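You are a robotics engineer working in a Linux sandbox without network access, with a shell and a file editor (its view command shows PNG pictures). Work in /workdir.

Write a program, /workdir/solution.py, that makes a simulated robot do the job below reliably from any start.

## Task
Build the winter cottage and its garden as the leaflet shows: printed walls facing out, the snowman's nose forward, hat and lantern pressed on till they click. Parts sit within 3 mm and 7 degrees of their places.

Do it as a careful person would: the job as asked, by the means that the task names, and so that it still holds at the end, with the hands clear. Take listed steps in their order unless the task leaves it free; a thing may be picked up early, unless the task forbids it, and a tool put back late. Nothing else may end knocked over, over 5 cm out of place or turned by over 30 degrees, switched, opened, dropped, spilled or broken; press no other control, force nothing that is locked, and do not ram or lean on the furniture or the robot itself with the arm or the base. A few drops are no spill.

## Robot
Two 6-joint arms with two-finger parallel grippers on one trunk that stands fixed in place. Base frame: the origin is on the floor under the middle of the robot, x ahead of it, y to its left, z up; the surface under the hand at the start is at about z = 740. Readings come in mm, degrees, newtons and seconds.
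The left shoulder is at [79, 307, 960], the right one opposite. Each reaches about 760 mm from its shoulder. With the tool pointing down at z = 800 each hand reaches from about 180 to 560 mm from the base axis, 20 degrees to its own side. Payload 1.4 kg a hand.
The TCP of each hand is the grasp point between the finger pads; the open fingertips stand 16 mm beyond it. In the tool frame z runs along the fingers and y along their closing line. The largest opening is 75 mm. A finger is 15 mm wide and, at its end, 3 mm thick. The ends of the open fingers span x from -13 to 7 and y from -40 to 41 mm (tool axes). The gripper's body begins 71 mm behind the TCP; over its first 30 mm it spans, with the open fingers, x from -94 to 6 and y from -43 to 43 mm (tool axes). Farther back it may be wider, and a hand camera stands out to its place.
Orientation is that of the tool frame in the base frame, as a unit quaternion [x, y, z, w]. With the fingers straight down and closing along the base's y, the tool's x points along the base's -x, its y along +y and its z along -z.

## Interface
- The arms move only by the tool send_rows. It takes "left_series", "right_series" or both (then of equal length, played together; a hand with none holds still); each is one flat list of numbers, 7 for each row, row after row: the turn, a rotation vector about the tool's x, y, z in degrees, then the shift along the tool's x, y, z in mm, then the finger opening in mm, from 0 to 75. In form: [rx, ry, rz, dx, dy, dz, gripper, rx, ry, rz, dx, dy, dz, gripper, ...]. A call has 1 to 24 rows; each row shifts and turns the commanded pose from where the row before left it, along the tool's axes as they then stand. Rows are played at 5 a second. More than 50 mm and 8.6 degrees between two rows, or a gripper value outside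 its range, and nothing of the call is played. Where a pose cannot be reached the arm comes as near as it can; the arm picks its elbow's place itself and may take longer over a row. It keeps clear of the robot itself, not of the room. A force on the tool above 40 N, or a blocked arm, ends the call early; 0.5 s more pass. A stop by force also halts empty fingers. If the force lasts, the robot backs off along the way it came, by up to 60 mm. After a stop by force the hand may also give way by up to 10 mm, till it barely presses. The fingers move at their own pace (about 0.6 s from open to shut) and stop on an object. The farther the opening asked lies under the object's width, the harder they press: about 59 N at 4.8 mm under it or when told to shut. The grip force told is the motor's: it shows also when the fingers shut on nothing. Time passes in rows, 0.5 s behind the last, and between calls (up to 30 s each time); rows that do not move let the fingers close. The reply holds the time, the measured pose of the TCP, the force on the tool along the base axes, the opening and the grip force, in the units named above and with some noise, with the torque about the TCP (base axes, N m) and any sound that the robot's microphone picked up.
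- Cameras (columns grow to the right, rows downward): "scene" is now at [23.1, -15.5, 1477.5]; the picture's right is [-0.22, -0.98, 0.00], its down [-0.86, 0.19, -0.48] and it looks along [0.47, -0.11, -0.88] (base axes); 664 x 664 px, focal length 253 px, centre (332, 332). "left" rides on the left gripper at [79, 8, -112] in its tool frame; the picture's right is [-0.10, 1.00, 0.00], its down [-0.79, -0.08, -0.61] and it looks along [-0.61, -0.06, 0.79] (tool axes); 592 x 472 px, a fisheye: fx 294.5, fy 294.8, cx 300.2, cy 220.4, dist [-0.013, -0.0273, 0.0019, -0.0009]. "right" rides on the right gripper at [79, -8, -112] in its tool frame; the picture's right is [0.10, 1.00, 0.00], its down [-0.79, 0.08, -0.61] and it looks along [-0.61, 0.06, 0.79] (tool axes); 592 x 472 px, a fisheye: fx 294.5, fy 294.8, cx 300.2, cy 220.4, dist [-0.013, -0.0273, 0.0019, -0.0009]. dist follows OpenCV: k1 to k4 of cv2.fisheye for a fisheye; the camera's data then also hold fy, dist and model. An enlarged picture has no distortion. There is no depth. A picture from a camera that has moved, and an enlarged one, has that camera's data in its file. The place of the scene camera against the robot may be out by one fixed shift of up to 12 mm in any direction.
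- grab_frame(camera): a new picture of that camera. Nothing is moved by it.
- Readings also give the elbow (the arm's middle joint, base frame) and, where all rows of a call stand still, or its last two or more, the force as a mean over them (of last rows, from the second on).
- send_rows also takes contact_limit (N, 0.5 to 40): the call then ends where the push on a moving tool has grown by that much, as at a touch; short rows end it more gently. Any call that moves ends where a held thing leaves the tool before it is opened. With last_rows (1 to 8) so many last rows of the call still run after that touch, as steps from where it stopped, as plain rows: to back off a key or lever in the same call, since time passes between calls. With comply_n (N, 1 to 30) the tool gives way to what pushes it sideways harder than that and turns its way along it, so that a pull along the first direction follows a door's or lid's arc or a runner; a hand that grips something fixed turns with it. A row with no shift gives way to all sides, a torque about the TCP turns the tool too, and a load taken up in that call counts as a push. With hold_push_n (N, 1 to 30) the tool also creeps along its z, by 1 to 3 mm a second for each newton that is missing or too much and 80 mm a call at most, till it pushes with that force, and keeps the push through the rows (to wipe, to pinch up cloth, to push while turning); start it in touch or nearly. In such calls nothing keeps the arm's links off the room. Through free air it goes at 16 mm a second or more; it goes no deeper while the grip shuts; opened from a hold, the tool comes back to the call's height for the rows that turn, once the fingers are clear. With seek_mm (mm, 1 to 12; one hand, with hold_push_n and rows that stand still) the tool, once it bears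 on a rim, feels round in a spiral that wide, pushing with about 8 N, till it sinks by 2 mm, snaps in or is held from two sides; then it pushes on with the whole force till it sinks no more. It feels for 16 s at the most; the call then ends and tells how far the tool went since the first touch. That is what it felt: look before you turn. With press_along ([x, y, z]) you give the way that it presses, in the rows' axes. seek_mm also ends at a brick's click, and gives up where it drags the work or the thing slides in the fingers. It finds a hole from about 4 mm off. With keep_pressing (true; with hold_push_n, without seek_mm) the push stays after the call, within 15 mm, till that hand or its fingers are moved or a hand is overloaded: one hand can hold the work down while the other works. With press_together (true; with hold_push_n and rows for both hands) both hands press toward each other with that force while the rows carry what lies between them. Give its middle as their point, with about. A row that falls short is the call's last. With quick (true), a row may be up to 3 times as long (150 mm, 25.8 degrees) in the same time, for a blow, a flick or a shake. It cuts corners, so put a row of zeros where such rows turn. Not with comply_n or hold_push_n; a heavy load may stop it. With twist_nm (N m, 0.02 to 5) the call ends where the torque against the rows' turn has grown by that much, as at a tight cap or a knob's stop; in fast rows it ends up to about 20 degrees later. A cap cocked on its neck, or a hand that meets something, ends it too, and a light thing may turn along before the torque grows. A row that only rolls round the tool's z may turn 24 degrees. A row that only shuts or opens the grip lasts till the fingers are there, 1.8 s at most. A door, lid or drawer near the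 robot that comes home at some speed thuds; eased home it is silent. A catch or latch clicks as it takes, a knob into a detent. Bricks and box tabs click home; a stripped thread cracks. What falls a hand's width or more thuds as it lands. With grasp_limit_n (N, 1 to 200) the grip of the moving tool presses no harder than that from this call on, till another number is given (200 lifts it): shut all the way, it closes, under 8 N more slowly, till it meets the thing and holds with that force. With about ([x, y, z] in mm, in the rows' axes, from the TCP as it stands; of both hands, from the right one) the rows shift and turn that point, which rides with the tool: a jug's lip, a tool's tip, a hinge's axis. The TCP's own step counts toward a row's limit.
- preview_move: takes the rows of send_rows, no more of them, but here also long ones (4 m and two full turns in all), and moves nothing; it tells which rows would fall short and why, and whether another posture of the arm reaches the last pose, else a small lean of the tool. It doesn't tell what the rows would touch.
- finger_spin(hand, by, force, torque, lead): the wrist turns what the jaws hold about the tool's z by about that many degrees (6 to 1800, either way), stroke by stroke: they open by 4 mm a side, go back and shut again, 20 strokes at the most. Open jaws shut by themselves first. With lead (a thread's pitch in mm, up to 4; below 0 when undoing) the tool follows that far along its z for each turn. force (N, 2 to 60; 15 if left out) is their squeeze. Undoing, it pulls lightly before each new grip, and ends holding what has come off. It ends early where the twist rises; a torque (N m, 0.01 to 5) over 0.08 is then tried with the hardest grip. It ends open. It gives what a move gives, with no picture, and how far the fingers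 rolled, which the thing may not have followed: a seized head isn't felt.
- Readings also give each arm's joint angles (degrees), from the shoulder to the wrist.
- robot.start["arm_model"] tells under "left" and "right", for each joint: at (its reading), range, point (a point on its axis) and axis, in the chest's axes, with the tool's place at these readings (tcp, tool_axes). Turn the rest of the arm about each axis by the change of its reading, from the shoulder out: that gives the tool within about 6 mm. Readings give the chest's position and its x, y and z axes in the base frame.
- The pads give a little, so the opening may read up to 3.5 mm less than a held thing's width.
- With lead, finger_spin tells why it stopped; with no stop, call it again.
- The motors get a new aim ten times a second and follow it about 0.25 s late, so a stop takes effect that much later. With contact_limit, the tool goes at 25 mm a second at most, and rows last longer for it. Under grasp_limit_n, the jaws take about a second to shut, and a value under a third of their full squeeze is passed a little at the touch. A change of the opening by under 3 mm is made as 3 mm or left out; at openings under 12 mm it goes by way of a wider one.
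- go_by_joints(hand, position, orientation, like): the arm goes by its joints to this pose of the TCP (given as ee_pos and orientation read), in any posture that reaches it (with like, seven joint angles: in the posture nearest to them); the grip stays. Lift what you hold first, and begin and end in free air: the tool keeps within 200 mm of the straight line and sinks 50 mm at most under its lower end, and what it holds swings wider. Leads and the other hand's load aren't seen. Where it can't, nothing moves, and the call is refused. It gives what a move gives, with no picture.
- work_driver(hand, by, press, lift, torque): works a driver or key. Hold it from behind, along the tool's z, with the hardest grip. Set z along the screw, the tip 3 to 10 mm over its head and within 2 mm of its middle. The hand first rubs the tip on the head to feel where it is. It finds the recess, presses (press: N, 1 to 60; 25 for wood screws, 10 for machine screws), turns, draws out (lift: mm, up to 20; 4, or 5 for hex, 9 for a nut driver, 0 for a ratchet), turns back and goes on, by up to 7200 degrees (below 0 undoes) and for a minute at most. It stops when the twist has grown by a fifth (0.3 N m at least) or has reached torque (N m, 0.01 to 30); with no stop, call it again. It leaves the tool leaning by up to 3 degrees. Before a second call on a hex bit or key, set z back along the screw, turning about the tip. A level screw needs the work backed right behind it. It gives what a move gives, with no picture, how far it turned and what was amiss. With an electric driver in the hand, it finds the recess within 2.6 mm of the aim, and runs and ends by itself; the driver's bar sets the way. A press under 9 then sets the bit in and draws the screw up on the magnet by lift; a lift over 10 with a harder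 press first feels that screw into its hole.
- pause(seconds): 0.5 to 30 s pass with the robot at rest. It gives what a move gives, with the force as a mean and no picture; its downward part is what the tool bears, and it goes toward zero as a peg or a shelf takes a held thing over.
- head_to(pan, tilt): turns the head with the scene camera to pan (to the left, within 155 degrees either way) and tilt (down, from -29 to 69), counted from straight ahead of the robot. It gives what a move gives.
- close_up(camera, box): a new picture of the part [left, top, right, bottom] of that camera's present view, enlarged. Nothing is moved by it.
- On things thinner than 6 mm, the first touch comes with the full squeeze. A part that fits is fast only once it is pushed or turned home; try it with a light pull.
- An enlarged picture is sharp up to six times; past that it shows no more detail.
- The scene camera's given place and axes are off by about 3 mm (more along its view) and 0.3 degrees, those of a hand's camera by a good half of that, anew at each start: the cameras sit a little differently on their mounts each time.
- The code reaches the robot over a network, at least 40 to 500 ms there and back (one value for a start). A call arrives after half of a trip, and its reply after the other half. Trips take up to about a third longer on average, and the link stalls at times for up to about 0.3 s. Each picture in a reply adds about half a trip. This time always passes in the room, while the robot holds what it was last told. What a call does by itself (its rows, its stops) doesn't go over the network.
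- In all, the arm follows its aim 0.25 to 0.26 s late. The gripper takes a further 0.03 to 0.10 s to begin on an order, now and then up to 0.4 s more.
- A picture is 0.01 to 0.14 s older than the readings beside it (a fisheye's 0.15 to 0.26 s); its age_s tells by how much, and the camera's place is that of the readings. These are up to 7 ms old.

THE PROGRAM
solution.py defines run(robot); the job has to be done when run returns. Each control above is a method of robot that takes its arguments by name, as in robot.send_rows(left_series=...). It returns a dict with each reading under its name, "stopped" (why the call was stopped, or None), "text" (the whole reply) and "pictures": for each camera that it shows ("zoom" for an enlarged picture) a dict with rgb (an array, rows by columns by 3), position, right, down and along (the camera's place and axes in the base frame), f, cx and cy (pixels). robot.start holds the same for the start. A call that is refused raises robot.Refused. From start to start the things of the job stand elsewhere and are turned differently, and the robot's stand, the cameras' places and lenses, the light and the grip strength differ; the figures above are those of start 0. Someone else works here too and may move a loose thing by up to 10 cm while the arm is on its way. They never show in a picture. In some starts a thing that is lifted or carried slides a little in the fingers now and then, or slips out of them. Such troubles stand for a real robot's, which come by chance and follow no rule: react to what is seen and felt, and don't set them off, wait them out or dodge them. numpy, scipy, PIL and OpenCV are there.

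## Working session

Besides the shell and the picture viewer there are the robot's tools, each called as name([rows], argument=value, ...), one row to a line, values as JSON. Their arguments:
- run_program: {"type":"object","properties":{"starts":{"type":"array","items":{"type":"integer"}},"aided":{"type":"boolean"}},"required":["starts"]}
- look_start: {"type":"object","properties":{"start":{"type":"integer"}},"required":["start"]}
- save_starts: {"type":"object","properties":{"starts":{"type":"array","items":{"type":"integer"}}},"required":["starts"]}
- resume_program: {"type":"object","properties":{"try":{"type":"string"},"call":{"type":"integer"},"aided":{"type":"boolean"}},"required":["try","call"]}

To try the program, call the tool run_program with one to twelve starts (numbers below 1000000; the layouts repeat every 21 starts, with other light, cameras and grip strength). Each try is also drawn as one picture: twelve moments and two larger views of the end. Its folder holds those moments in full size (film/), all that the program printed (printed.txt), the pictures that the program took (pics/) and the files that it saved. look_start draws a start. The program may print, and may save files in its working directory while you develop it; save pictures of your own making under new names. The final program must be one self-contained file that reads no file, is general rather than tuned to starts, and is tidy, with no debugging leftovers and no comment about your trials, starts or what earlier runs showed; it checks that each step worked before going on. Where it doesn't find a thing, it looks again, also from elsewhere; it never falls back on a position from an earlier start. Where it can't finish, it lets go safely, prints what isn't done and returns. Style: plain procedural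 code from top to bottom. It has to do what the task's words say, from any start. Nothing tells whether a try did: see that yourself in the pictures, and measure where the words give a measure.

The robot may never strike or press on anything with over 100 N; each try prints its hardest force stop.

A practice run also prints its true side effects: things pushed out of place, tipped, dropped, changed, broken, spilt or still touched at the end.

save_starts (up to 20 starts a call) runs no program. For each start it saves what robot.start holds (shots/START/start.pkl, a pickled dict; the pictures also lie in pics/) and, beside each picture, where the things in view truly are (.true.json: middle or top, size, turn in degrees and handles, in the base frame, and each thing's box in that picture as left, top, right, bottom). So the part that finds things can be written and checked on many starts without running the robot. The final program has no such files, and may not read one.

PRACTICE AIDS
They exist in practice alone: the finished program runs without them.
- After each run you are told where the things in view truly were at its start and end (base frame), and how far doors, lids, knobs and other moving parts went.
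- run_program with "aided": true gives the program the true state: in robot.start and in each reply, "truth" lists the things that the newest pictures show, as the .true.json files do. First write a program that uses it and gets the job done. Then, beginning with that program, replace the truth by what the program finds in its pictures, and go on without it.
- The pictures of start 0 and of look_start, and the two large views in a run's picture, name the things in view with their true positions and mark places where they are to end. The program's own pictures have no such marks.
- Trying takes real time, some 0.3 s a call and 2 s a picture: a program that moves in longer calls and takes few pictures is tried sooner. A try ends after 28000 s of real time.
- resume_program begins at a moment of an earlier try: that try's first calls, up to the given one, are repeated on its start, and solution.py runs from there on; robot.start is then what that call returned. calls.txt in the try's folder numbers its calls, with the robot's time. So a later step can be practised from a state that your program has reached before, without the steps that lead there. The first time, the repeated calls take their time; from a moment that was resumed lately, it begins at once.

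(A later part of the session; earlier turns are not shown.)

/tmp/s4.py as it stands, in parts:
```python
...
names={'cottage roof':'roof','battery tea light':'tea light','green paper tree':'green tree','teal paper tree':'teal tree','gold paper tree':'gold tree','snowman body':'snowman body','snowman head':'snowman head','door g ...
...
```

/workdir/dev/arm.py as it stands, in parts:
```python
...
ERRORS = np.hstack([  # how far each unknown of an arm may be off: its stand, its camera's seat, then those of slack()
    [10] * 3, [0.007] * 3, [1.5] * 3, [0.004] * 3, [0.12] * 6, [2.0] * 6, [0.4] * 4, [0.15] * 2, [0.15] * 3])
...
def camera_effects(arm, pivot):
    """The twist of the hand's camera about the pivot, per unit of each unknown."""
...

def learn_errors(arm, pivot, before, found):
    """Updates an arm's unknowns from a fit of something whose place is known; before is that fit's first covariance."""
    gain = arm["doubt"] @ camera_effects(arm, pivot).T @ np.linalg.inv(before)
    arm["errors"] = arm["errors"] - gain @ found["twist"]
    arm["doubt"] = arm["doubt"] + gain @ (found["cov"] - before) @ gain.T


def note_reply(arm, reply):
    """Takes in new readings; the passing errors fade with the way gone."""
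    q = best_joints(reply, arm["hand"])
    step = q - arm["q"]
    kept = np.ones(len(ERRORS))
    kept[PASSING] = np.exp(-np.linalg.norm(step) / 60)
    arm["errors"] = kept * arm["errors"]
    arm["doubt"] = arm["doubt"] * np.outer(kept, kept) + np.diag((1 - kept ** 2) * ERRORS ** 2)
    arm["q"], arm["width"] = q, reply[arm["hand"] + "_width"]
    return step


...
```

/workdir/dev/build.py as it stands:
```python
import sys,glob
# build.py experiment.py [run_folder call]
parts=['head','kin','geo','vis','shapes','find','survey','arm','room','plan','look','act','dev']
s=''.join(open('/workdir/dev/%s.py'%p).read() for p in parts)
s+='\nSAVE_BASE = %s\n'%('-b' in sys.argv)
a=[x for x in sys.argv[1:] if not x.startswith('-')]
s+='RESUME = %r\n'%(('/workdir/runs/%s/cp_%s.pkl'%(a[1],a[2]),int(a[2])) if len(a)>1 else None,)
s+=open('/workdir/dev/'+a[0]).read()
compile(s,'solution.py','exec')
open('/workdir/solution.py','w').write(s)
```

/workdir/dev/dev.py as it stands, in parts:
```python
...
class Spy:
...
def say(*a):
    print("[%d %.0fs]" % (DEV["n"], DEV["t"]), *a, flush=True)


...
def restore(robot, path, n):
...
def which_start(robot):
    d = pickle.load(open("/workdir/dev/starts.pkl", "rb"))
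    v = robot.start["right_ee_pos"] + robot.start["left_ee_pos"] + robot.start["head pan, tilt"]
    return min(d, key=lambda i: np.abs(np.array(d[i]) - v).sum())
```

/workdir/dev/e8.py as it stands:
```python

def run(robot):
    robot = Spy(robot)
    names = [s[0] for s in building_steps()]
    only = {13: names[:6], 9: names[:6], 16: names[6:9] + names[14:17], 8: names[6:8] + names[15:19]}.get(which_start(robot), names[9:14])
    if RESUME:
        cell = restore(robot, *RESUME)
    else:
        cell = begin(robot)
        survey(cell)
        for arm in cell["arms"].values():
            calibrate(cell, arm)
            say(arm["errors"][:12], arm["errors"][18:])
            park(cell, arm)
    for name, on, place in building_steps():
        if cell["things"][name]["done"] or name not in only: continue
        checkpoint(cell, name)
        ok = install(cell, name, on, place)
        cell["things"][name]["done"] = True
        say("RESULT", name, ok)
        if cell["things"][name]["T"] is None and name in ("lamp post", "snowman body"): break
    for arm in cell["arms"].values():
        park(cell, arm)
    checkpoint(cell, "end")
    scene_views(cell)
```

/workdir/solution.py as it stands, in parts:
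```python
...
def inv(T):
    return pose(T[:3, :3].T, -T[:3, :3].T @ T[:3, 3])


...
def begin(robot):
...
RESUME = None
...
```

View /workdir/start0/pics/000_scene.png

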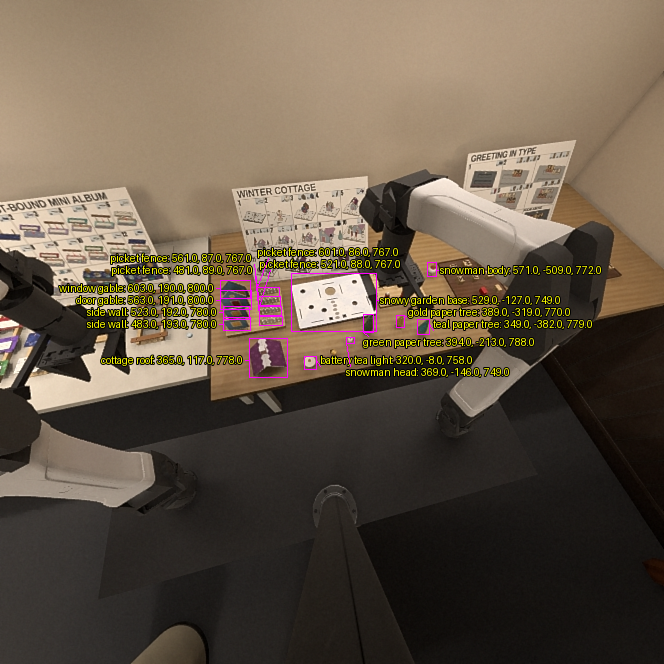

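```bash
cd /workdir; ls runs; tail -20 runs/012_start13/printed.txt
```

```text
002_start0
003_start0
004_start1
004_start12
004_start13
004_start2
004_start3
004_start5
004_start6
004_start7
005_start1
006_start13
007_start13
008_start13
008_start34
008_start55
008_start76
009_start0
010_start0
010_start10
010_start11
010_start14
010_start15
010_start16
010_start17
010_start18
010_start19
010_start4
010_start8
010_start9
011_start2
012_start11
012_start13
012_start15
012_start16
012_start17
012_start19
012_start8
012_start9
  File "<frozen runpy>", line 88, in _run_code
  File "solution.py", line 1964, in run
    calibrate(cell, arm)
    ~~~~~~~~~^^^^^^^^^^^
  File "solution.py", line 1560, in calibrate
    if sight_board(cell, arm, [view], "base", base) and "wood" not in arm:
       ~~~~~~~~~~~^^^^^^^^^^^^^^^^^^^^^^^^^^^^^^^^^
  File "solution.py", line 1437, in sight_board
    found = fit(views, marks, board["T"], pivot, 2 * before)
  File "solution.py", line 447, in fit
    twist = coarse_search(views, edges, cov)
  File "solution.py", line 386, in coarse_search
    root = np.linalg.cholesky(cov + 1e-12 * np.eye(6))
    r = gufunc(a, signature=signature)
    raise LinAlgError("Matrix is not positive definite")
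numpy.linalg.LinAlgError: Matrix is not positive definite
```

```bash
cd /workdir/dev; python3 - <<'E'
import re
s=open('arm.py').read()
old=s[s.index('def learn_errors'):s.index('def note_reply')]
new='''def learn_errors(arm, pivot, own, found):
    """Updates an arm's unknowns from a fit of something whose place is known, but for the covariance own."""
    effects = camera_effects(arm, pivot)
    gain = arm["doubt"] @ effects.T @ np.linalg.inv(effects @ arm["doubt"] @ effects.T + own)
    rest = np.eye(len(ERRORS)) - gain @ effects
    doubt = rest @ arm["doubt"] @ rest.T + gain @ (found["cov"] + own) @ gain.T
    arm["errors"], arm["doubt"] = arm["errors"] - gain @ found["twist"], (doubt + doubt.T) / 2


'''
s=s.replace(old,new);open('arm.py','w').write(s)
s=open('look.py').read()
s=s.replace('learn_errors(arm, pivot, before, found)','learn_errors(arm, pivot, own, found)');open('look.py','w').write(s)
s=open('vis.py').read()
s=s.replace('''    root = np.linalg.cholesky(cov + 1e-12 * np.eye(6))
''','''    sizes, axes = np.linalg.eigh(cov)
    root = axes * np.sqrt(sizes.clip(0))
''');open('vis.py','w').write(s)
s=open('dev.py').read()
s+='''

def run(robot):
    import traceback
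    try:
        experiment(Spy(robot))
    except Exception:
        say("CRASH", traceback.format_exc().split("solution.py")[-1][:400])
        open("crash.txt", "w").write(traceback.format_exc())
'''
open('dev.py','w').write(s)
s=open('e8.py').read()
s=s.replace('''def run(robot):
    robot = Spy(robot)
''','def experiment(robot):\n')
s=s.replace('''    only = {13: names[:6], 9: names[:6], 16: names[6:9] + names[14:17], 8: names[6:8] + names[15:19]}.get(which_start(robot), names[9:14])
    if RESUME:
        cell = restore(robot, *RESUME)
    else:
        cell = begin(robot)
''','''    if RESUME:
        cell = restore(robot, *RESUME)
    else:
        cell = begin(robot)
        cell["only"] = {13: names[:6], 9: names[:6], 16: names[6:9] + names[14:17], 8: names[6:8] + names[15:19]}.get(which_start(robot), names[9:14])
''').replace('name not in only','name not in cell["only"]')
open('e8.py','w').write(s)
E
cat /workdir/runs/012_start13/printed.txt | head -20; grep -h "^\[" /workdir/runs/012_start9/printed.txt | head; python3 /tmp/s4.py
```

```text
[14 24s] fit base               share 0.92 n 556 surprise 1.1 d [  0.3 -13.4  -1.9] [-1.   2.1  0.6]
[16 28s] fit base               share 0.97 n 498 surprise 0.9 d [1.7 0.7 3.9] [ 0.1 -0.3 -0.1]
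[18 33s] fit base               share 0.97 n 480 surprise 1.8 d [ 4.7  7.9 -2.2] [0.4 0.2 0.5]
Traceback (most recent call last):
  File "solution.py", line 1964, in run
    calibrate(cell, arm)
    ~~~~~~~~~^^^^^^^^^^^
  File "solution.py", line 1560, in calibrate
    if sight_board(cell, arm, [view], "base", base) and "wood" not in arm:
       ~~~~~~~~~~~^^^^^^^^^^^^^^^^^^^^^^^^^^^^^^^^^
  File "solution.py", line 1437, in sight_board
    found = fit(views, marks, board["T"], pivot, 2 * before)
  File "solution.py", line 447, in fit
    twist = coarse_search(views, edges, cov)
  File "solution.py", line 386, in coarse_search
    root = np.linalg.cholesky(cov + 1e-12 * np.eye(6))
[14 25s] fit base               share 0.79 n 536 surprise 1.0 d [ -1.4 -11.9   9.8] [-0.8 -2.9 -1.6]
[16 30s] fit base               share 0.83 n 483 surprise 0.6 d [ 1.3 -1.7  1.8] [-0.5 -0.   0.2]
0 1.7s b-89/-89 roof 0.92 gree 0.77 teal 0.78 body 0.68 tea  0.62 gold 0.75 head 0.67 lamp 0.64 lant 0.51L hat 0.69 4.8s
1 1.7s b-87/-87 roof 0.96 gree 0.87 teal 0.95 body 0.65 tea  0.62 gold 0.76 head 0.74 lamp 0.69 lant 0.44L hat 0.79 5.4s
2 1.6s b-96/-95 roof 0.86 gree 0.77 teal 0.68 body 0.60 tea  0.36 gold 0.74 head 0.56 lamp 0.82H lant 0.58L hat 0.44 5.5s
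3 1.5s b-97/-97 roof 0.80 gree 0.93 teal 0.93 body 0.63 tea  0.30 gold 0.79 head 0.48 lamp 0.21 lant 0.54L hat 0.69 5.5s
4 1.5s b-90/-90 roof 0.69 gree 0.52 teal 0.93 body 0.60 tea  0.41 gold 0.76 head 0.59 lamp 0.65 lant 0.47L hat 0.64 5.2s
5 1.6s b-92/-92 roof 0.91 gree 0.78 teal 1.07H body 0.43L tea  0.73 gold 0.78 head 0.62 lamp 0.60 lant 0.58L hat 0.69 5.3s
6 1.6s b3/3 roof 0.91 gree 0.77 teal 0.92 body 0.61 tea  0.47 gold 0.76 head 0.67 lamp 0.63 lant 0.60L hat 0.73 4.9s
7 1.5s b-93/-93 roof 0.68 gree 0.59 teal 0.84 body 0.60 tea  0.27 gold 0.75 head 0.53 lamp 0.69 lant 0.50L hat 0.63 5.4s
8 1.5s b-98/-98 roof 0.82 gree 0.84H teal 0.77 body 0.64 tea  0.33 gold 0.74 head 0.50 lamp 0.60 lant 0.53L hat 0.80 5.1s
9 1.5s b-89/-89 roof 0.89 gree 0.73 teal 0.66 body 0.65 tea  0.61 gold 0.70 head 0.57 lamp 0.52 lant 0.53L hat 0.65 5.2s
10 1.5s b-90/-90 roof 0.57 gree 0.65 teal 0.87 body 0.56 tea  0.48 gold 0.65 head 0.62 lamp 0.60 lant 0.56L hat 0.31 5.2s
11 1.5s b-85/-85 roof 0.94 gree 0.90 teal 0.68 body 0.71 tea  0.45 gold 0.84 head 0.72 lamp 0.67 lant 0.64L hat 0.74 4.8s
12 1.4s b-87/-87 roof 0.88 gree 0.84 teal 0.78 body 0.74 tea  0.44 gold 0.86 head 0.84 lamp 0.59 lant 0.57L hat 0.72 5.0s
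13 1.4s b-90/-90 roof 0.89 gree 0.82 teal 0.99 body 0.69 tea  0.52 gold 0.53 head 0.72 lamp 0.64 lant 0.58L hat 0.69 4.5s
14 1.6s b-90/-90 roof 0.94 gree 0.85 teal 0.71 body 0.64 tea  0.48 gold 0.78 head 0.39L lamp 0.65 lant 0.54L hat 0.74 ERR snowman head 0mm -177deg 5.1s
15 1.6s b-92/-92 roof 0.93 gree 0.70 teal 0.75 body 0.72 tea  0.43 gold 0.76 head 0.60 lamp 0.65 lant 0.60L hat 0.66 4.9s
16 1.6s b-91/-91 roof 0.90 gree 0.57 teal 1.12H body 0.58 tea  0.35 gold 0.77 head 0.69 lamp 0.69 lant 0.60L hat 0.65 4.8s
17 1.6s b-94/-94 roof 0.94 gree 0.86 teal 0.99 body 0.56 tea  0.62 gold 0.78 head 0.51 lamp 0.65 lant 0.63L hat 0.69 4.7s
18 1.7s b-94/-94 roof 0.85 gree 0.69 teal 0.77 body 0.69 tea  0.55 gold 0.77 head 0.67 lamp 0.60 lant 0.48L hat 0.67 5.5s
19 1.6s b-89/-89 roof 0.92 gree 0.52 teal 0.93 body 0.65 tea  0.44 gold 0.43 head 0.21 lamp 0.57 lant 0.48L hat 0.63 MISS 5.7s
```

```bash
cd /workdir/dev; python3 build.py e8.py
```

```text
(no output)
```

run_program(starts=[13,9,16,15,11], aided=true)

```text
start 13: the program ran to its end; ended at 591 s after 302 calls; force stops 0; side effects: none; picture: runs/013_start13/film.png
truly, at the start (base frame, mm): snowy garden base middle [470.0, -60.0, 749.0], turned -90.0 degrees; door gable middle [518.0, 258.0, 800.0], turned -90.0 degrees; window gable middle [558.0, 258.0, 800.0], turned -90.0 degrees; side wall middle [438.0, 258.0, 780.0], turned -90.0 degrees; side wall middle [478.0, 258.0, 780.0], turned -90.0 degrees; picket fence middle [438.0, 154.0, 767.0], turned -90.0 degrees; picket fence middle [478.0, 154.0, 767.0], turned -90.0 degrees; picket fence middle [518.0, 154.0, 767.0], turned -90.0 degrees; picket fence middle [558.0, 154.0, 767.0], turned -90.0 degrees; cottage roof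 middle [301.0, 184.0, 778.0], turned -18.0 degrees; battery tea light middle [330.0, 13.0, 758.0], turned -85.0 degrees; green paper tree middle [594.0, -191.0, 788.0], turned 3.0 degrees; teal paper tree middle [693.0, -326.0, 779.0], turned 136.0 degrees; gold paper tree middle [320.0, -208.0, 770.0], turned 3.0 degrees; snowman body middle [712.0, -447.0, 772.0], turned -165.0 degrees; snowman head middle [358.0, -353.0, 749.0], turned 156.0 degrees
truly, at the end (base frame, mm): snowy garden base middle [470.0, -60.0, 749.0], turned -90.0 degrees; door gable middle [470.0, -60.0, 802.0], turned -90.0 degrees; window gable middle [540.0, -61.0, 802.0], turned 90.0 degrees; side wall middle [505.0, -98.0, 782.0], turned 0.0 degrees; side wall middle [505.0, -22.0, 782.0], turned -180.0 degrees; picket fence middle [438.0, 154.0, 767.0], turned -90.0 degrees; picket fence middle [478.0, 154.0, 767.0], turned -90.0 degrees; picket fence middle [518.0, 154.0, 767.0], turned -90.0 degrees; picket fence middle [558.0, 154.0, 767.0], turned -90.0 degrees; cottage roof middle [505.0, -61.0, 844.0], turned -90.0 degrees; battery tea light middle [505.0, -60.0, 772.0], turned -105.0 degrees; green paper tree middle [594.0, -191.0, 788.0], turned 3.0 degrees; teal paper tree middle [693.0, -326.0, 779.0], turned 136.0 degrees; gold paper tree middle [320.0, -208.0, 770.0], turned 3.0 degrees; snowman body middle [712.0, -447.0, 772.0], turned -165.0 degrees; snowman head middle [358.0, -353.0, 749.0], turned 156.0 degrees
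[-1.4  1.7  9.5] [-8.7, 6.6, 2.7] 2.4
[258 516s] steer to [-1.3  0.  13.   4. ] off [-8.8  5.2 18.5] [-5.7, 3.1, -0.8] 2.4
[259 518s] steer to [-1.3  0.  13.   4. ] off [-9.7  5.6 13.8] [-4.0, 1.8, -0.2] 2.4
[260 519s] steer to [-1.3  0.  13.   4. ] off [-10.5   6.4  11.4] [1.7, -1.1, 1.4] 2.4
[261 521s] steer to [-1.3  0.  13.   4. ] off [-8.   5.4 21.7] [-1.4, 0.9, 0.4] 2.4
[262 526s] steer to [-1.7 -6.7  7.   4. ] off [-7.3  4.7 10.2] [-5.1, 4.6, 1.5] 2.4
[263 529s] steer to [-0.  0. -2.  0.] off [ 0.9 -0.4  1.2] [7.1, -5.0, 1.1] 2.4
[267 535s] fit side wall 2        share 0.95 n 117 col 0.00 surprise 1.8 d [ 0.1 -0.7  3.8] [-0.1  0.5  0.2] sd [0.57 0.06 0.85]
[267 535s] [{'name': 'side wall', 'centre': [505.0, -98.0, 782.0], 'yaw': 0.0, 'tilt': 0, 'foot_top_z': [748.0, 815.0]}, {'name': 'side wall', 'centre': [505.0, -22.0, 782.0], 'yaw': -180.0, 'tilt': 0, 'foot_top_z': [748.0, 815.0]}]
[267 535s] RESULT side wall 2 True
[268 536s] CHECKPOINT roof cpu 18
[268 536s] plan roof right goal 2.0 [64. 56. 61. 38. 86. -8.]
[273 551s] near roof 0.88 [0. 6. 0.]
[274 551s] fit roof               share 0.81 n 380 col 0.89 surprise 1.7 d [-0.1 -2.1 -0. ] [ 0.   0.2 -0.1] sd [0.11 0.16 0.22]
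[275 554s] miss [ 1.4 -0.1  2. ] [ 0.2 -0.1  0.1]
[276 556s] miss [ 0.9 -0.1  1.7] [ 0.2 -0.   0.1]
[277 558s] miss [ 0.5 -0.6  1.5] [0.1 0.  0.2]
[278 559s] miss [0.7 0.1 0.4] [0.1 0.  0.2]
[279 561s] gripped roof 15.5 26.5
[283 568s] fit base               share 0.83 n 320 surprise 0.7 d [0.4 0.  0.4] [-0.1 -0.1 -0.1]
[283 568s] fit held roof          share 0.87 n 312 col 0.92 surprise 1.0 d [1.3 0.6 0.3] [-0.3 -0.2  0.1] sd [0.16 0.2  0.18]
[283 568s] [{'name': 'cottage roof', 'centre': [506.0, -60.0, 856.0], 'yaw': -90.0, 'tilt': 1, 'foot_top_z': [818.0, 894.0]}]
[284 570s] steer to [0.  0.  9.5 0. ] off [ 0.3 -1.1  7.7] [-1.0, -1.8, -1.7] 15.5
[285 572s] steer to [0.  0.  9.5 0. ] off [ 0.7 -0.6  6.5] [2.1, 0.3, -0.6] 15.5
[286 573s] steer to [0.  0.  9.5 0. ] off [-0.5 -1.3  6.1] [2.4, 0.7, -1.8] 15.5
[287 575s] steer to [0.  0.  9.5 0. ] off [-0.9 -1.2  4.6] [-1.6, -1.4, -0.3] 15.5
[288 577s] steer to [ 0.  0. -2.  0.] off [ 1.  -1.1 -0.8] [1.2, 0.4, 2.9] 15.5
[292 581s] fit roof               share 0.82 n 364 col 0.92 surprise 1.6 d [ 0.8 -0.4 -0.3] [-0.1  0.2 -0.1] sd [0.19 0.13 0.22]
[292 581s] [{'name': 'cottage roof', 'centre': [505.0, -61.0, 844.0], 'yaw': -90.0, 'tilt': 0, 'foot_top_z': [807.0, 882.0]}]
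[292 581s] RESULT roof True
[295 590s] CHECKPOINT end cpu 19

start 9: the program ran to its end; ended at 869 s after 455 calls; force stops 0; side effects: none; picture: runs/013_start9/film.png
truly, at the start (base frame, mm): snowy garden base middle [490.0, -67.0, 749.0], turned -89.0 degrees; door gable middle [517.0, 263.0, 800.0], turned -87.0 degrees; window gable middle [557.0, 265.0, 800.0], turned -87.0 degrees; side wall middle [437.0, 258.0, 780.0], turned -87.0 degrees; side wall middle [477.0, 260.0, 780.0], turned -87.0 degrees; picket fence middle [443.0, 154.0, 767.0], turned -87.0 degrees; picket fence middle [483.0, 157.0, 767.0], turned -87.0 degrees; picket fence middle [523.0, 159.0, 767.0], turned -87.0 degrees; picket fence middle [563.0, 161.0, 767.0], turned -87.0 degrees; cottage roof middle [312.0, 247.0, 778.0], turned 22.0 degrees; battery tea light middle [313.0, 55.0, 758.0], turned 103.0 degrees; green paper tree middle [347.0, -266.0, 788.0], turned 134.0 degrees; teal paper tree middle [342.0, -185.0, 779.0], turned -93.0 degrees; gold paper tree middle [604.0, -296.0, 770.0], turned -110.0 degrees; snowman body middle [679.0, -373.0, 772.0], turned -16.0 degrees; snowman head middle [318.0, -42.0, 749.0], turned -162.0 degrees
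truly, at the end (base frame, mm): snowy garden base middle [501.0, -110.0, 749.0], turned -94.0 degrees; door gable middle [480.0, -110.0, 759.0], turned -132.0 degrees; window gable middle [632.0, -85.0, 750.0], turned 127.0 degrees; side wall middle [532.0, -151.0, 786.0], turned -4.0 degrees; side wall middle [538.0, -75.0, 782.0], turned 176.0 degrees; picket fence middle [443.0, 154.0, 767.0], turned -87.0 degrees; picket fence middle [483.0, 157.0, 767.0], turned -87.0 degrees; picket fence middle [523.0, 159.0, 767.0], turned -87.0 degrees; picket fence middle [563.0, 161.0, 767.0], turned -87.0 degrees; cottage roof middle [514.0, -70.0, 810.0], turned 91.0 degrees; battery tea light middle [536.0, -112.0, 772.0], turned 70.0 degrees; green paper tree middle [347.0, -266.0, 788.0], turned 134.0 degrees; teal paper tree middle [342.0, -185.0, 779.0], turned -93.0 degrees; gold paper tree middle [604.0, -296.0, 770.0], turned -110.0 degrees; snowman body middle [679.0, -373.0, 772.0], turned -16.0 degrees; snowman head middle [318.0, -42.0, 749.0], turned -162.0 degrees
.0], 'yaw': 85.0, 'tilt': 16, 'foot_top_z': [764.0, 867.0]}]
[376 771s] plan roof right goal 2.5 [ 26.  41.  74.  38. 104.  25.]
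[380 784s] fit base               share 0.15 n 150 surprise 1.4 d [ 2.7 -1.4  1.7] [ 0.1 -0.3 -0.3]
[380 784s] fit base               share 0.77 n 148 surprise 1.1 d [  3.9 -15.6  -0. ] [-0.1 -0.  -0.5]
[381 784s] fit roof               share 0.27 n 371 col 0.28 surprise 2.1 d [-0.1 -0.  -0.1] [ 1.8 -0.  -1. ] sd [0.34 0.12 0.34]
[389 790s] search roof 0.3980604570780607 [ 550.54 -102.71  758.01] None
[389 790s] plan roof right goal 2.4 [ 24.  47.  75.  31. 104.  26.]
[391 796s] near roof 0.82 [-9.  9.  0.]
[392 796s] fit roof               share 0.34 n 361 col 0.90 surprise 1.0 d [-0.2 -0.5 -0.3] [-0.1  0.   5.7] sd [0.29 0.13 0.36]
[400 802s] search roof 0.40369476261022214 [ 550.36 -102.7   758.01] None
[400 802s] plan roof right goal 2.4 [ 24.  47.  75.  31. 104.  26.]
[402 809s] near roof 0.84 [-9.  6.  0.]
[403 809s] fit roof               share 0.35 n 361 col 0.45 surprise 2.2 d [1.  2.7 1.2] [ 0.2 -0.2  5.8] sd [0.29 0.14 0.29]
[404 812s] miss [2.2 1.6 7.1] [ 0.4 -1.1 -0.3]
[405 813s] miss [2.7 1.  6.8] [ 0.3 -1.1 -0.1]
[406 815s] miss [2.7 1.2 7.1] [ 0.2 -0.8 -0. ]
[407 816s] miss [4.1 1.8 6.3] [ 0.5 -1.3 -0.1]
[408 818s] STOPPED stopped in row 1 (right hand): the held thing left the tool; the commanded pose is now the measured one
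[409 819s] gripped roof 0.0 41.8
[411 822s] plan roof right goal 2.2 [ 25.  48.  71.  38. 100.  22.]
[413 826s] near roof 0.17 [ 6. -9.  0.]
[421 831s] search roof 0.3539756775586425 [530.89 -75.12 757.97] None
[421 831s] plan roof right goal 2.2 [ 27.  49.  70.  38. 100.  23.]
[423 837s] near roof 0.7 [9. 3. 0.]
[424 837s] fit roof               share 0.34 n 338 col 0.77 surprise 1.5 d [0.3 1.8 0.8] [ 0.2 -0.1  4.7] sd [0.33 0.17 0.38]
[432 843s] search roof 0.358786216649063 [530.87 -75.18 757.97] None
[432 843s] plan roof right goal 2.2 [ 27.  49.  70.  38. 100.  22.]
[434 849s] near roof 0.83 [0. 6. 0.]
[435 849s] fit roof               share 0.34 n 343 col 0.28 surprise 1.6 d [-1.1 -1.5 -1.1] [-0.1  0.1  4.3] sd [0.31 0.16 0.37]
[443 854s] search roof 0.3119713735451248 [531.01 -75.22 757.98] None
[443 854s] plan roof right goal 2.2 [ 27.  49.  70.  38. 100.  22.]
[445 861s] near roof 0.82 [0. 9. 0.]
[446 861s] fit roof               share 0.34 n 343 col 0.57 surprise 1.7 d [-0.4 -2.2 -0.9] [-0.2  0.1  4.4] sd [0.3  0.17 0.4 ]
[446 861s] RESULT roof False
[448 868s] CHECKPOINT end cpu 25

start 16: the program ran to its end; ended at 359 s after 184 calls; force stops 0; side effects: none; picture: runs/013_start16/film.png
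truly, at the start (base frame, mm): snowy garden base middle [438.0, 4.0, 749.0], turned -91.0 degrees; door gable middle [522.0, 303.0, 800.0], turned -91.0 degrees; window gable middle [562.0, 302.0, 800.0], turned -91.0 degrees; side wall middle [442.0, 305.0, 780.0], turned -91.0 degrees; side wall middle [482.0, 304.0, 780.0], turned -91.0 degrees; picket fence middle [440.0, 201.0, 767.0], turned -91.0 degrees; picket fence middle [480.0, 200.0, 767.0], turned -91.0 degrees; picket fence middle [520.0, 199.0, 767.0], turned -91.0 degrees; picket fence middle [560.0, 198.0, 767.0], turned -91.0 degrees; cottage roof middle [323.0, 234.0, 778.0], turned -118.0 degrees; battery tea light middle [285.0, -152.0, 758.0], turned -152.0 degrees; green paper tree middle [271.0, -224.0, 788.0], turned -51.0 degrees; teal paper tree middle [550.0, -265.0, 784.0], turned -90.0 degrees; gold paper tree middle [665.0, -260.0, 770.0], turned -63.0 degrees; snowman body middle [331.0, -225.0, 772.0], turned -135.0 degrees; snowman head middle [343.0, -317.0, 749.0], turned 57.0 degrees
truly, at the end (base frame, mm): snowy garden base middle [438.0, 4.0, 749.0], turned -91.0 degrees; door gable middle [522.0, 303.0, 800.0], turned -91.0 degrees; window gable middle [562.0, 302.0, 800.0], turned -91.0 degrees; side wall middle [442.0, 305.0, 780.0], turned -91.0 degrees; side wall middle [482.0, 304.0, 780.0], turned -91.0 degrees; picket fence middle [402.0, -113.0, 769.0], turned -1.0 degrees; picket fence middle [480.0, 200.0, 767.0], turned -91.0 degrees; picket fence middle [520.0, 199.0, 767.0], turned -91.0 degrees; picket fence middle [560.0, 198.0, 767.0], turned -91.0 degrees; cottage roof middle [323.0, 234.0, 778.0], turned -118.0 degrees; battery tea light middle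 [285.0, -152.0, 758.0], turned -152.0 degrees; green paper tree middle [496.0, 96.0, 796.0], turned -2.0 degrees; teal paper tree middle [492.0, -91.0, 787.0], turned -72.0 degrees; gold paper tree middle [424.0, 82.0, 778.0], turned -25.0 degrees; snowman body middle [331.0, -225.0, 772.0], turned -135.0 degrees; snowman head middle [343.0, -317.0, 749.0], turned 57.0 degrees
 0.60 surprise 1.1 d [-0.6 -0.   1.3] [ 0.1 -0.3 -0.1] sd [0.37 0.04 0.64]
[148 295s] []
[148 295s] RESULT gate post 2 True
[149 297s] CHECKPOINT fence 1 cpu 15
[149 297s] plan fence 1 left goal 2.4 [ 11.  38. 101.  38.  70. -79.]
[154 313s] fit rack               share 0.85 n 1099 surprise 0.4 d [-0.8 -0.5 -0.3] [-0.   0.1 -0.1]
[155 313s] fit fence 1            share 0.76 n 188 col 0.66 surprise 1.1 d [ 0.2 -0.2  0.5] [-0.  -0.1  0.1] sd [0.05 0.34 0.29]
[156 316s] miss [-1.  -0.8  0.3] [-0.1  0.3 -0.1]
[157 318s] miss [1.  0.3 1.1] [-0.1 -0.1  0.1]
[158 320s] miss [ 0.3  0.2 -1. ] [-0.  -0.2  0. ]
[159 321s] gripped fence 1 2.6 38.8
[164 331s] fit base               share 0.98 n 411 surprise 0.7 d [-0.2 -0.7  0.8] [-0.2  0.1  0. ]
[164 331s] fit held fence 1       share 0.77 n 98 col 0.58 surprise 0.7 d [-0.9  0.3  0.1] [ 0.2  0.3 -0.2] sd [0.47 0.11 0.63]
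[164 331s] [{'name': 'picket fence', 'centre': [401.0, -112.0, 790.0], 'yaw': -1.0, 'tilt': 0, 'foot_top_z': [770.0, 810.0]}, {'name': 'picket fence', 'centre': [480.0, 200.0, 767.0], 'yaw': -91.0, 'tilt': 0, 'foot_top_z': [746.0, 787.0]}, {'name': 'picket fence', 'centre': [520.0, 199.0, 767.0], 'yaw': -91.0, 'tilt': 0, 'foot_top_z': [746.0, 787.0]}, {'name': 'picket fence', 'centre': [560.0, 198.0, 767.0], 'yaw': -91.0, 'tilt': 0, 'foot_top_z': [746.0, 787.0]}]
[165 333s] steer to [ 0.   0.  13.5  0. ] off [-1.5  1.8 12.2] [-7.8, 9.1, 0.4] 2.6
[166 335s] steer to [ 0.   0.  13.5  0. ] off [-1.   1.5 13.2] [-6.1, 7.0, -0.3] 2.6
[167 336s] steer to [ 0.   0.  13.5  0. ] off [-0.8  0.9 12.8] [-8.8, 13.5, 0.2] 2.6
[168 338s] steer to [ 0.   0.  13.5  0. ] off [-0.9  0.8 13.9] [-9.2, 12.2, 0.8] 2.6
[169 340s] steer to [-0.  0.  2.  0.] off [-0.6 -0.   0.9] [-6.0, 9.0, 1.1] 2.6
[170 342s] steer to [ 0.  0. -3.  0.] off [-0.1  0.2  0.2] [-5.4, 4.8, 5.2] 2.6
[174 347s] fit fence 1            share 0.71 n 188 col 0.69 surprise 1.0 d [ 0.1 -0.1  2.7] [-0.1  0.3 -0. ] sd [0.49 0.06 0.39]
[174 347s] [{'name': 'picket fence', 'centre': [402.0, -113.0, 769.0], 'yaw': -1.0, 'tilt': 0, 'foot_top_z': [748.0, 789.0]}, {'name': 'picket fence', 'centre': [480.0, 200.0, 767.0], 'yaw': -91.0, 'tilt': 0, 'foot_top_z': [746.0, 787.0]}, {'name': 'picket fence', 'centre': [520.0, 199.0, 767.0], 'yaw': -91.0, 'tilt': 0, 'foot_top_z': [746.0, 787.0]}, {'name': 'picket fence', 'centre': [560.0, 198.0, 767.0], 'yaw': -91.0, 'tilt': 0, 'foot_top_z': [746.0, 787.0]}]
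[174 347s] RESULT fence 1 True
[177 357s] CHECKPOINT end cpu 16

start 15: the program ran to its end; ended at 381 s after 217 calls; force stops 1, the hardest at 40 N; side effects: none; picture: runs/013_start15/film.png
truly, at the start (base frame, mm): snowy garden base middle [489.0, -45.0, 749.0], turned -92.0 degrees; door gable middle [511.0, 255.0, 800.0], turned -88.0 degrees; window gable middle [551.0, 256.0, 800.0], turned -88.0 degrees; side wall middle [431.0, 253.0, 780.0], turned -88.0 degrees; side wall middle [471.0, 254.0, 780.0], turned -88.0 degrees; picket fence middle [434.0, 149.0, 767.0], turned -88.0 degrees; picket fence middle [474.0, 150.0, 767.0], turned -88.0 degrees; picket fence middle [514.0, 151.0, 767.0], turned -88.0 degrees; picket fence middle [554.0, 152.0, 767.0], turned -88.0 degrees; cottage roof middle [332.0, 194.0, 778.0], turned -66.0 degrees; battery tea light middle [296.0, -11.0, 758.0], turned 107.0 degrees; green paper tree middle [346.0, -323.0, 788.0], turned 42.0 degrees; teal paper tree middle [360.0, -245.0, 779.0], turned -71.0 degrees; gold paper tree middle [563.0, -472.0, 770.0], turned 128.0 degrees; snowman body middle [675.0, -349.0, 772.0], turned 51.0 degrees; snowman head middle [267.0, 49.0, 749.0], turned 136.0 degrees
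truly, at the end (base frame, mm): snowy garden base middle [489.0, -45.0, 749.0], turned -92.0 degrees; door gable middle [511.0, 255.0, 800.0], turned -88.0 degrees; window gable middle [551.0, 256.0, 800.0], turned -88.0 degrees; side wall middle [431.0, 253.0, 780.0], turned -88.0 degrees; side wall middle [471.0, 254.0, 780.0], turned -88.0 degrees; picket fence middle [434.0, 149.0, 767.0], turned -88.0 degrees; picket fence middle [474.0, 150.0, 767.0], turned -88.0 degrees; picket fence middle [514.0, 151.0, 767.0], turned -88.0 degrees; picket fence middle [554.0, 152.0, 767.0], turned -88.0 degrees; cottage roof middle [332.0, 194.0, 778.0], turned -66.0 degrees; battery tea light middle [296.0, -11.0, 758.0], turned 107.0 degrees; green paper tree middle [346.0, -323.0, 788.0], turned 42.0 degrees; teal paper tree middle [360.0, -245.0, 779.0], turned -71.0 degrees; gold paper tree middle [563.0, -472.0, 770.0], turned 128.0 degrees; snowman body middle [452.0, -114.0, 780.0], turned 78.0 degrees; snowman head middle [481.0, -147.0, 767.0], turned 98.0 degrees
.0, -147.0, 767.0], 'yaw': 98.0, 'tilt': 0, 'foot_top_z': [758.0, 775.0]}]
[170 316s] plan snowman head right goal 3.4 [ 27.  49.  75.  53.  86. -46.]
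[172 319s] fit base               share 0.94 n 358 surprise 1.6 d [-0.2 -1.9 -1.1] [-0.2  0.1 -0.2]
[173 319s] fit snowman head       share 0.27 n 55 col 0.06 surprise 0.7 d [ 0.2 -0.2 -0.1] [ 0.3  0.2 -0.1] sd [0.14 0.27 0.42]
[181 324s] search snowman head 0.06057784945624491 [594.16  70.63 758.04] None
[181 324s] RESULT snowman head False
[182 327s] CHECKPOINT hat cpu 16
[182 327s] plan hat right goal 1.6 [  3.  17. 142.  14.  83. -47.]
[184 332s] near hat 0.65 [0. 0. 0.]
[185 332s] fit hat                share 0.82 n 113 col 0.60 surprise 0.6 d [-0.6  0.3 -0.5] [0.  0.1 0. ] sd [0.14 0.2  0.38]
[186 335s] miss [-1.4 -1.3  0.8] [ 0.   0.3 -0.2]
[187 337s] miss [-2.2  0.3 -0. ] [ 0.1  0.6 -0.4]
[188 338s] miss [ 1.2 -0.   1.6] [ 0.1 -0.6 -0.2]
[189 340s] miss [-0.8  0.2  0.2] [ 0.   0.3 -0. ]
[190 341s] gripped hat 12.8 36.1
[194 348s] fit base               share 0.92 n 428 surprise 0.5 d [ 0.7  0.1 -0.1] [ 0.  -0.1  0. ]
[194 348s] fit snowman body       share 0.28 n 111 col 0.39 surprise 2.7 d [ 0.8 -1.   0. ] [0.2 0.1 0. ] sd [0.14 0.11 0.1 ]
[194 348s] fit held hat           share 0.94 n 43 col 0.51 surprise 1.2 d [ 0.8  1.  -0.5] [ 1.2 -1.3 -0. ] sd [0.37 0.25 0.51]
[194 348s] []
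[195 350s] steer to [ 0.   0.  10.5  0. ] off [ 0.5  1.7 10.1] [3.1, 3.3, 2.5] 12.8
[196 351s] steer to [ 0.   0.  10.5  0. ] off [-1.   1.  10.7] [3.9, 2.3, -0.9] 12.8
[197 352s] steer to [ 0.   0.  10.5  0. ] off [-2.   1.   9.4] [-4.0, -1.2, 1.0] 12.8
[198 354s] steer to [ 0.   0.  10.5  0. ] off [-0.1  0.4  9.9] [0.6, 1.4, -0.4] 12.8
[199 356s] steer to [ 0.  0. -1.  0.] off [-0.5  0.1  0.1] [0.4, 1.1, 2.4] 12.8
[200 358s] steer to [ 0.  0. -3.  0.] off [ 0.1  0.1 -3.4] [-1.4, -0.8, 1.4] 12.8
[201 361s] steer to [ 0  0 -1  0] off [-2.8  0.  -3.2] [-0.7, 0.4, -2.6] 12.8
[202 365s] steer to [ 0  0 -1  0] off [-3.1  1.7 -4.8] [1.5, 1.0, -2.5] 12.8
[203 368s] STOPPED stopped in row 12 (right hand): the force on the tool passed its limit at 40 N (the readings are from after the stop); the commanded pose is now the measured one
[204 369s] steer to [ 0  0 -1  0] off [-39.4   5.  -45. ] [0.5, 0.4, -0.5] 12.8
[204 369s] clicked False
[208 374s] fit hat                share 0.50 n 71 col 0.05 surprise 2.9 d [-0.1 -0.6 -8.2] [0.6 0.3 0. ] sd [0.44 0.31 0.79]
[208 374s] []
[208 374s] RESULT hat True
[210 380s] CHECKPOINT end cpu 17

start 11: the program ran to its end; ended at 407 s after 202 calls; force stops 0; side effects: none; picture: runs/013_start11/film.png
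truly, at the start (base frame, mm): snowy garden base middle [499.0, -114.0, 749.0], turned -85.0 degrees; door gable middle [541.0, 226.0, 800.0], turned -89.0 degrees; window gable middle [581.0, 226.0, 800.0], turned -89.0 degrees; side wall middle [461.0, 225.0, 780.0], turned -89.0 degrees; side wall middle [501.0, 225.0, 780.0], turned -89.0 degrees; picket fence middle [462.0, 121.0, 767.0], turned -89.0 degrees; picket fence middle [502.0, 121.0, 767.0], turned -89.0 degrees; picket fence middle [542.0, 122.0, 767.0], turned -89.0 degrees; picket fence middle [582.0, 122.0, 767.0], turned -89.0 degrees; cottage roof middle [357.0, 184.0, 778.0], turned -54.0 degrees; battery tea light middle [356.0, -203.0, 758.0], turned -56.0 degrees; green paper tree middle [603.0, -487.0, 788.0], turned 81.0 degrees; teal paper tree middle [261.0, -239.0, 779.0], turned 88.0 degrees; gold paper tree middle [492.0, -512.0, 770.0], turned 159.0 degrees; snowman body middle [623.0, -321.0, 772.0], turned 96.0 degrees; snowman head middle [362.0, -365.0, 749.0], turned 28.0 degrees
truly, at the end (base frame, mm): snowy garden base middle [499.0, -114.0, 749.0], turned -85.0 degrees; door gable middle [541.0, 226.0, 800.0], turned -89.0 degrees; window gable middle [581.0, 226.0, 800.0], turned -89.0 degrees; side wall middle [461.0, 225.0, 780.0], turned -89.0 degrees; side wall middle [501.0, 225.0, 780.0], turned -89.0 degrees; picket fence middle [462.0, 121.0, 767.0], turned -89.0 degrees; picket fence middle [502.0, 121.0, 767.0], turned -89.0 degrees; picket fence middle [542.0, 122.0, 767.0], turned -89.0 degrees; picket fence middle [582.0, 122.0, 767.0], turned -89.0 degrees; cottage roof middle [357.0, 184.0, 778.0], turned -54.0 degrees; battery tea light middle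 [356.0, -203.0, 758.0], turned -56.0 degrees; green paper tree middle [603.0, -487.0, 788.0], turned 81.0 degrees; teal paper tree middle [261.0, -239.0, 779.0], turned 88.0 degrees; gold paper tree middle [492.0, -512.0, 770.0], turned 159.0 degrees; snowman body middle [472.0, -186.0, 780.0], turned 111.0 degrees; snowman head middle [469.0, -185.0, 797.0], turned -104.0 degrees
 n 111 col 0.27 surprise 0.6 d [ 0.2 -0.2  0. ] [0.1 0.  0. ] sd [0.11 0.08 0.1 ]
[167 347s] fit held hat           share 0.97 n 33 col 0.51 surprise 1.3 d [0.4 0.  0.1] [ 0.9 -3.   0. ] sd [0.39 0.2  0.48]
[167 347s] []
[168 350s] steer to [ 0.   0.  10.5  0. ] off [-2.5 -0.2  7.8] [-2.4, -1.3, 1.5] 12.8
[169 351s] steer to [ 0.   0.  10.5  0. ] off [-2.7 -0.2  7.9] [-5.9, -2.4, 0.1] 12.8
[170 353s] steer to [ 0.   0.  10.5  0. ] off [-2.9 -0.2  7.7] [-3.6, -1.5, 0.5] 12.8
[171 355s] steer to [ 0.   0.  10.5  0. ] off [-2.  -0.5  7.6] [-4.7, -1.4, -0.1] 12.8
[172 357s] steer to [ 0.  0. -1.  0.] off [ 1.6 -0.3  4.8] [2.6, -0.5, 6.8] 12.8
[173 358s] steer to [ 0.   0.  10.5  0. ] off [-0.7 -0.2 11.7] [-2.3, -0.5, -1.2] 12.8
[174 360s] steer to [ 0.   0.  10.5  0. ] off [ 1.6 -0.3  9.1] [-3.3, -1.1, 0.6] 12.8
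[175 362s] steer to [ 0.   0.  10.5  0. ] off [-2.  -0.9  8.8] [3.2, 0.5, -1.3] 12.8
[176 363s] steer to [ 0.   0.  10.5  0. ] off [-2.9 -0.4  8.5] [-4.6, -1.4, 0.0] 12.8
[177 366s] steer to [ 0.  0. -1.  0.] off [ 1.6 -0.3  6.5] [-4.3, -1.1, 5.5] 12.8
[178 367s] steer to [ 0.  0. 15.  0.] off [-2.1 -0.2 13.3] [-0.9, -0.8, -2.1] 12.8
[180 367s] fit base               share 0.98 n 427 surprise 1.0 d [ 0.1 -0.3  0.8] [ 0.1 -0.1 -0. ]
[180 367s] fit snowman body       share 0.46 n 86 col 0.12 surprise 2.1 d [-1.  -0.2 -0. ] [ 0.  -0.2 -0. ] sd [0.11 0.07 0.1 ]
[180 367s] fit held hat           share 0.97 n 32 col 0.52 surprise 0.8 d [ 0.6  0.3 -0.6] [ 0.2 -0.7  0. ] sd [0.51 0.25 0.76]
[181 370s] steer to [ 0.   0.  10.5  0. ] off [ 1.3 -0.6 10.8] [-4.4, -0.6, 1.3] 12.8
[182 372s] steer to [ 0.   0.  10.5  0. ] off [-0.4 -0.4  8. ] [5.2, 1.1, -0.2] 12.8
[183 373s] steer to [ 0.   0.  10.5  0. ] off [ 0.6 -0.4 10.7] [-0.9, 0.4, -2.8] 12.8
[184 375s] steer to [ 0.   0.  10.5  0. ] off [ 0.8 -0.2  9.7] [2.2, 0.7, -0.3] 12.8
[185 377s] steer to [ 0.  0. -1.  0.] off [2.1 0.1 0.5] [-0.3, -0.6, 3.5] 12.8
[186 379s] steer to [ 0.  0. -3.  0.] off [ 3.1 -0.8  1.3] [6.1, 0.7, 2.4] 12.8
[187 383s] TEXT heard: snap
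[187 383s] steer to [ 0  0 -1  0] off [ 3.3 -0.  -0.1] [-3.1, -1.9, 1.9] 12.8
[188 387s] steer to [ 0  0 -1  0] off [ 2.7 -0.7  0.6] [0.6, 0.8, -1.0] 12.8
[189 391s] steer to [ 0  0 -1  0] off [ 3.4 -0.4 -0.1] [2.4, 0.2, 4.0] 12.8
[189 391s] clicked False
[193 396s] fit hat                share 0.74 n 112 col 0.76 surprise 2.0 d [ 0.4 -0.8  4. ] [-0.1  0.2  0. ] sd [0.28 0.11 0.43]
[193 396s] []
[193 396s] RESULT hat True
[195 404s] CHECKPOINT end cpu 17
```

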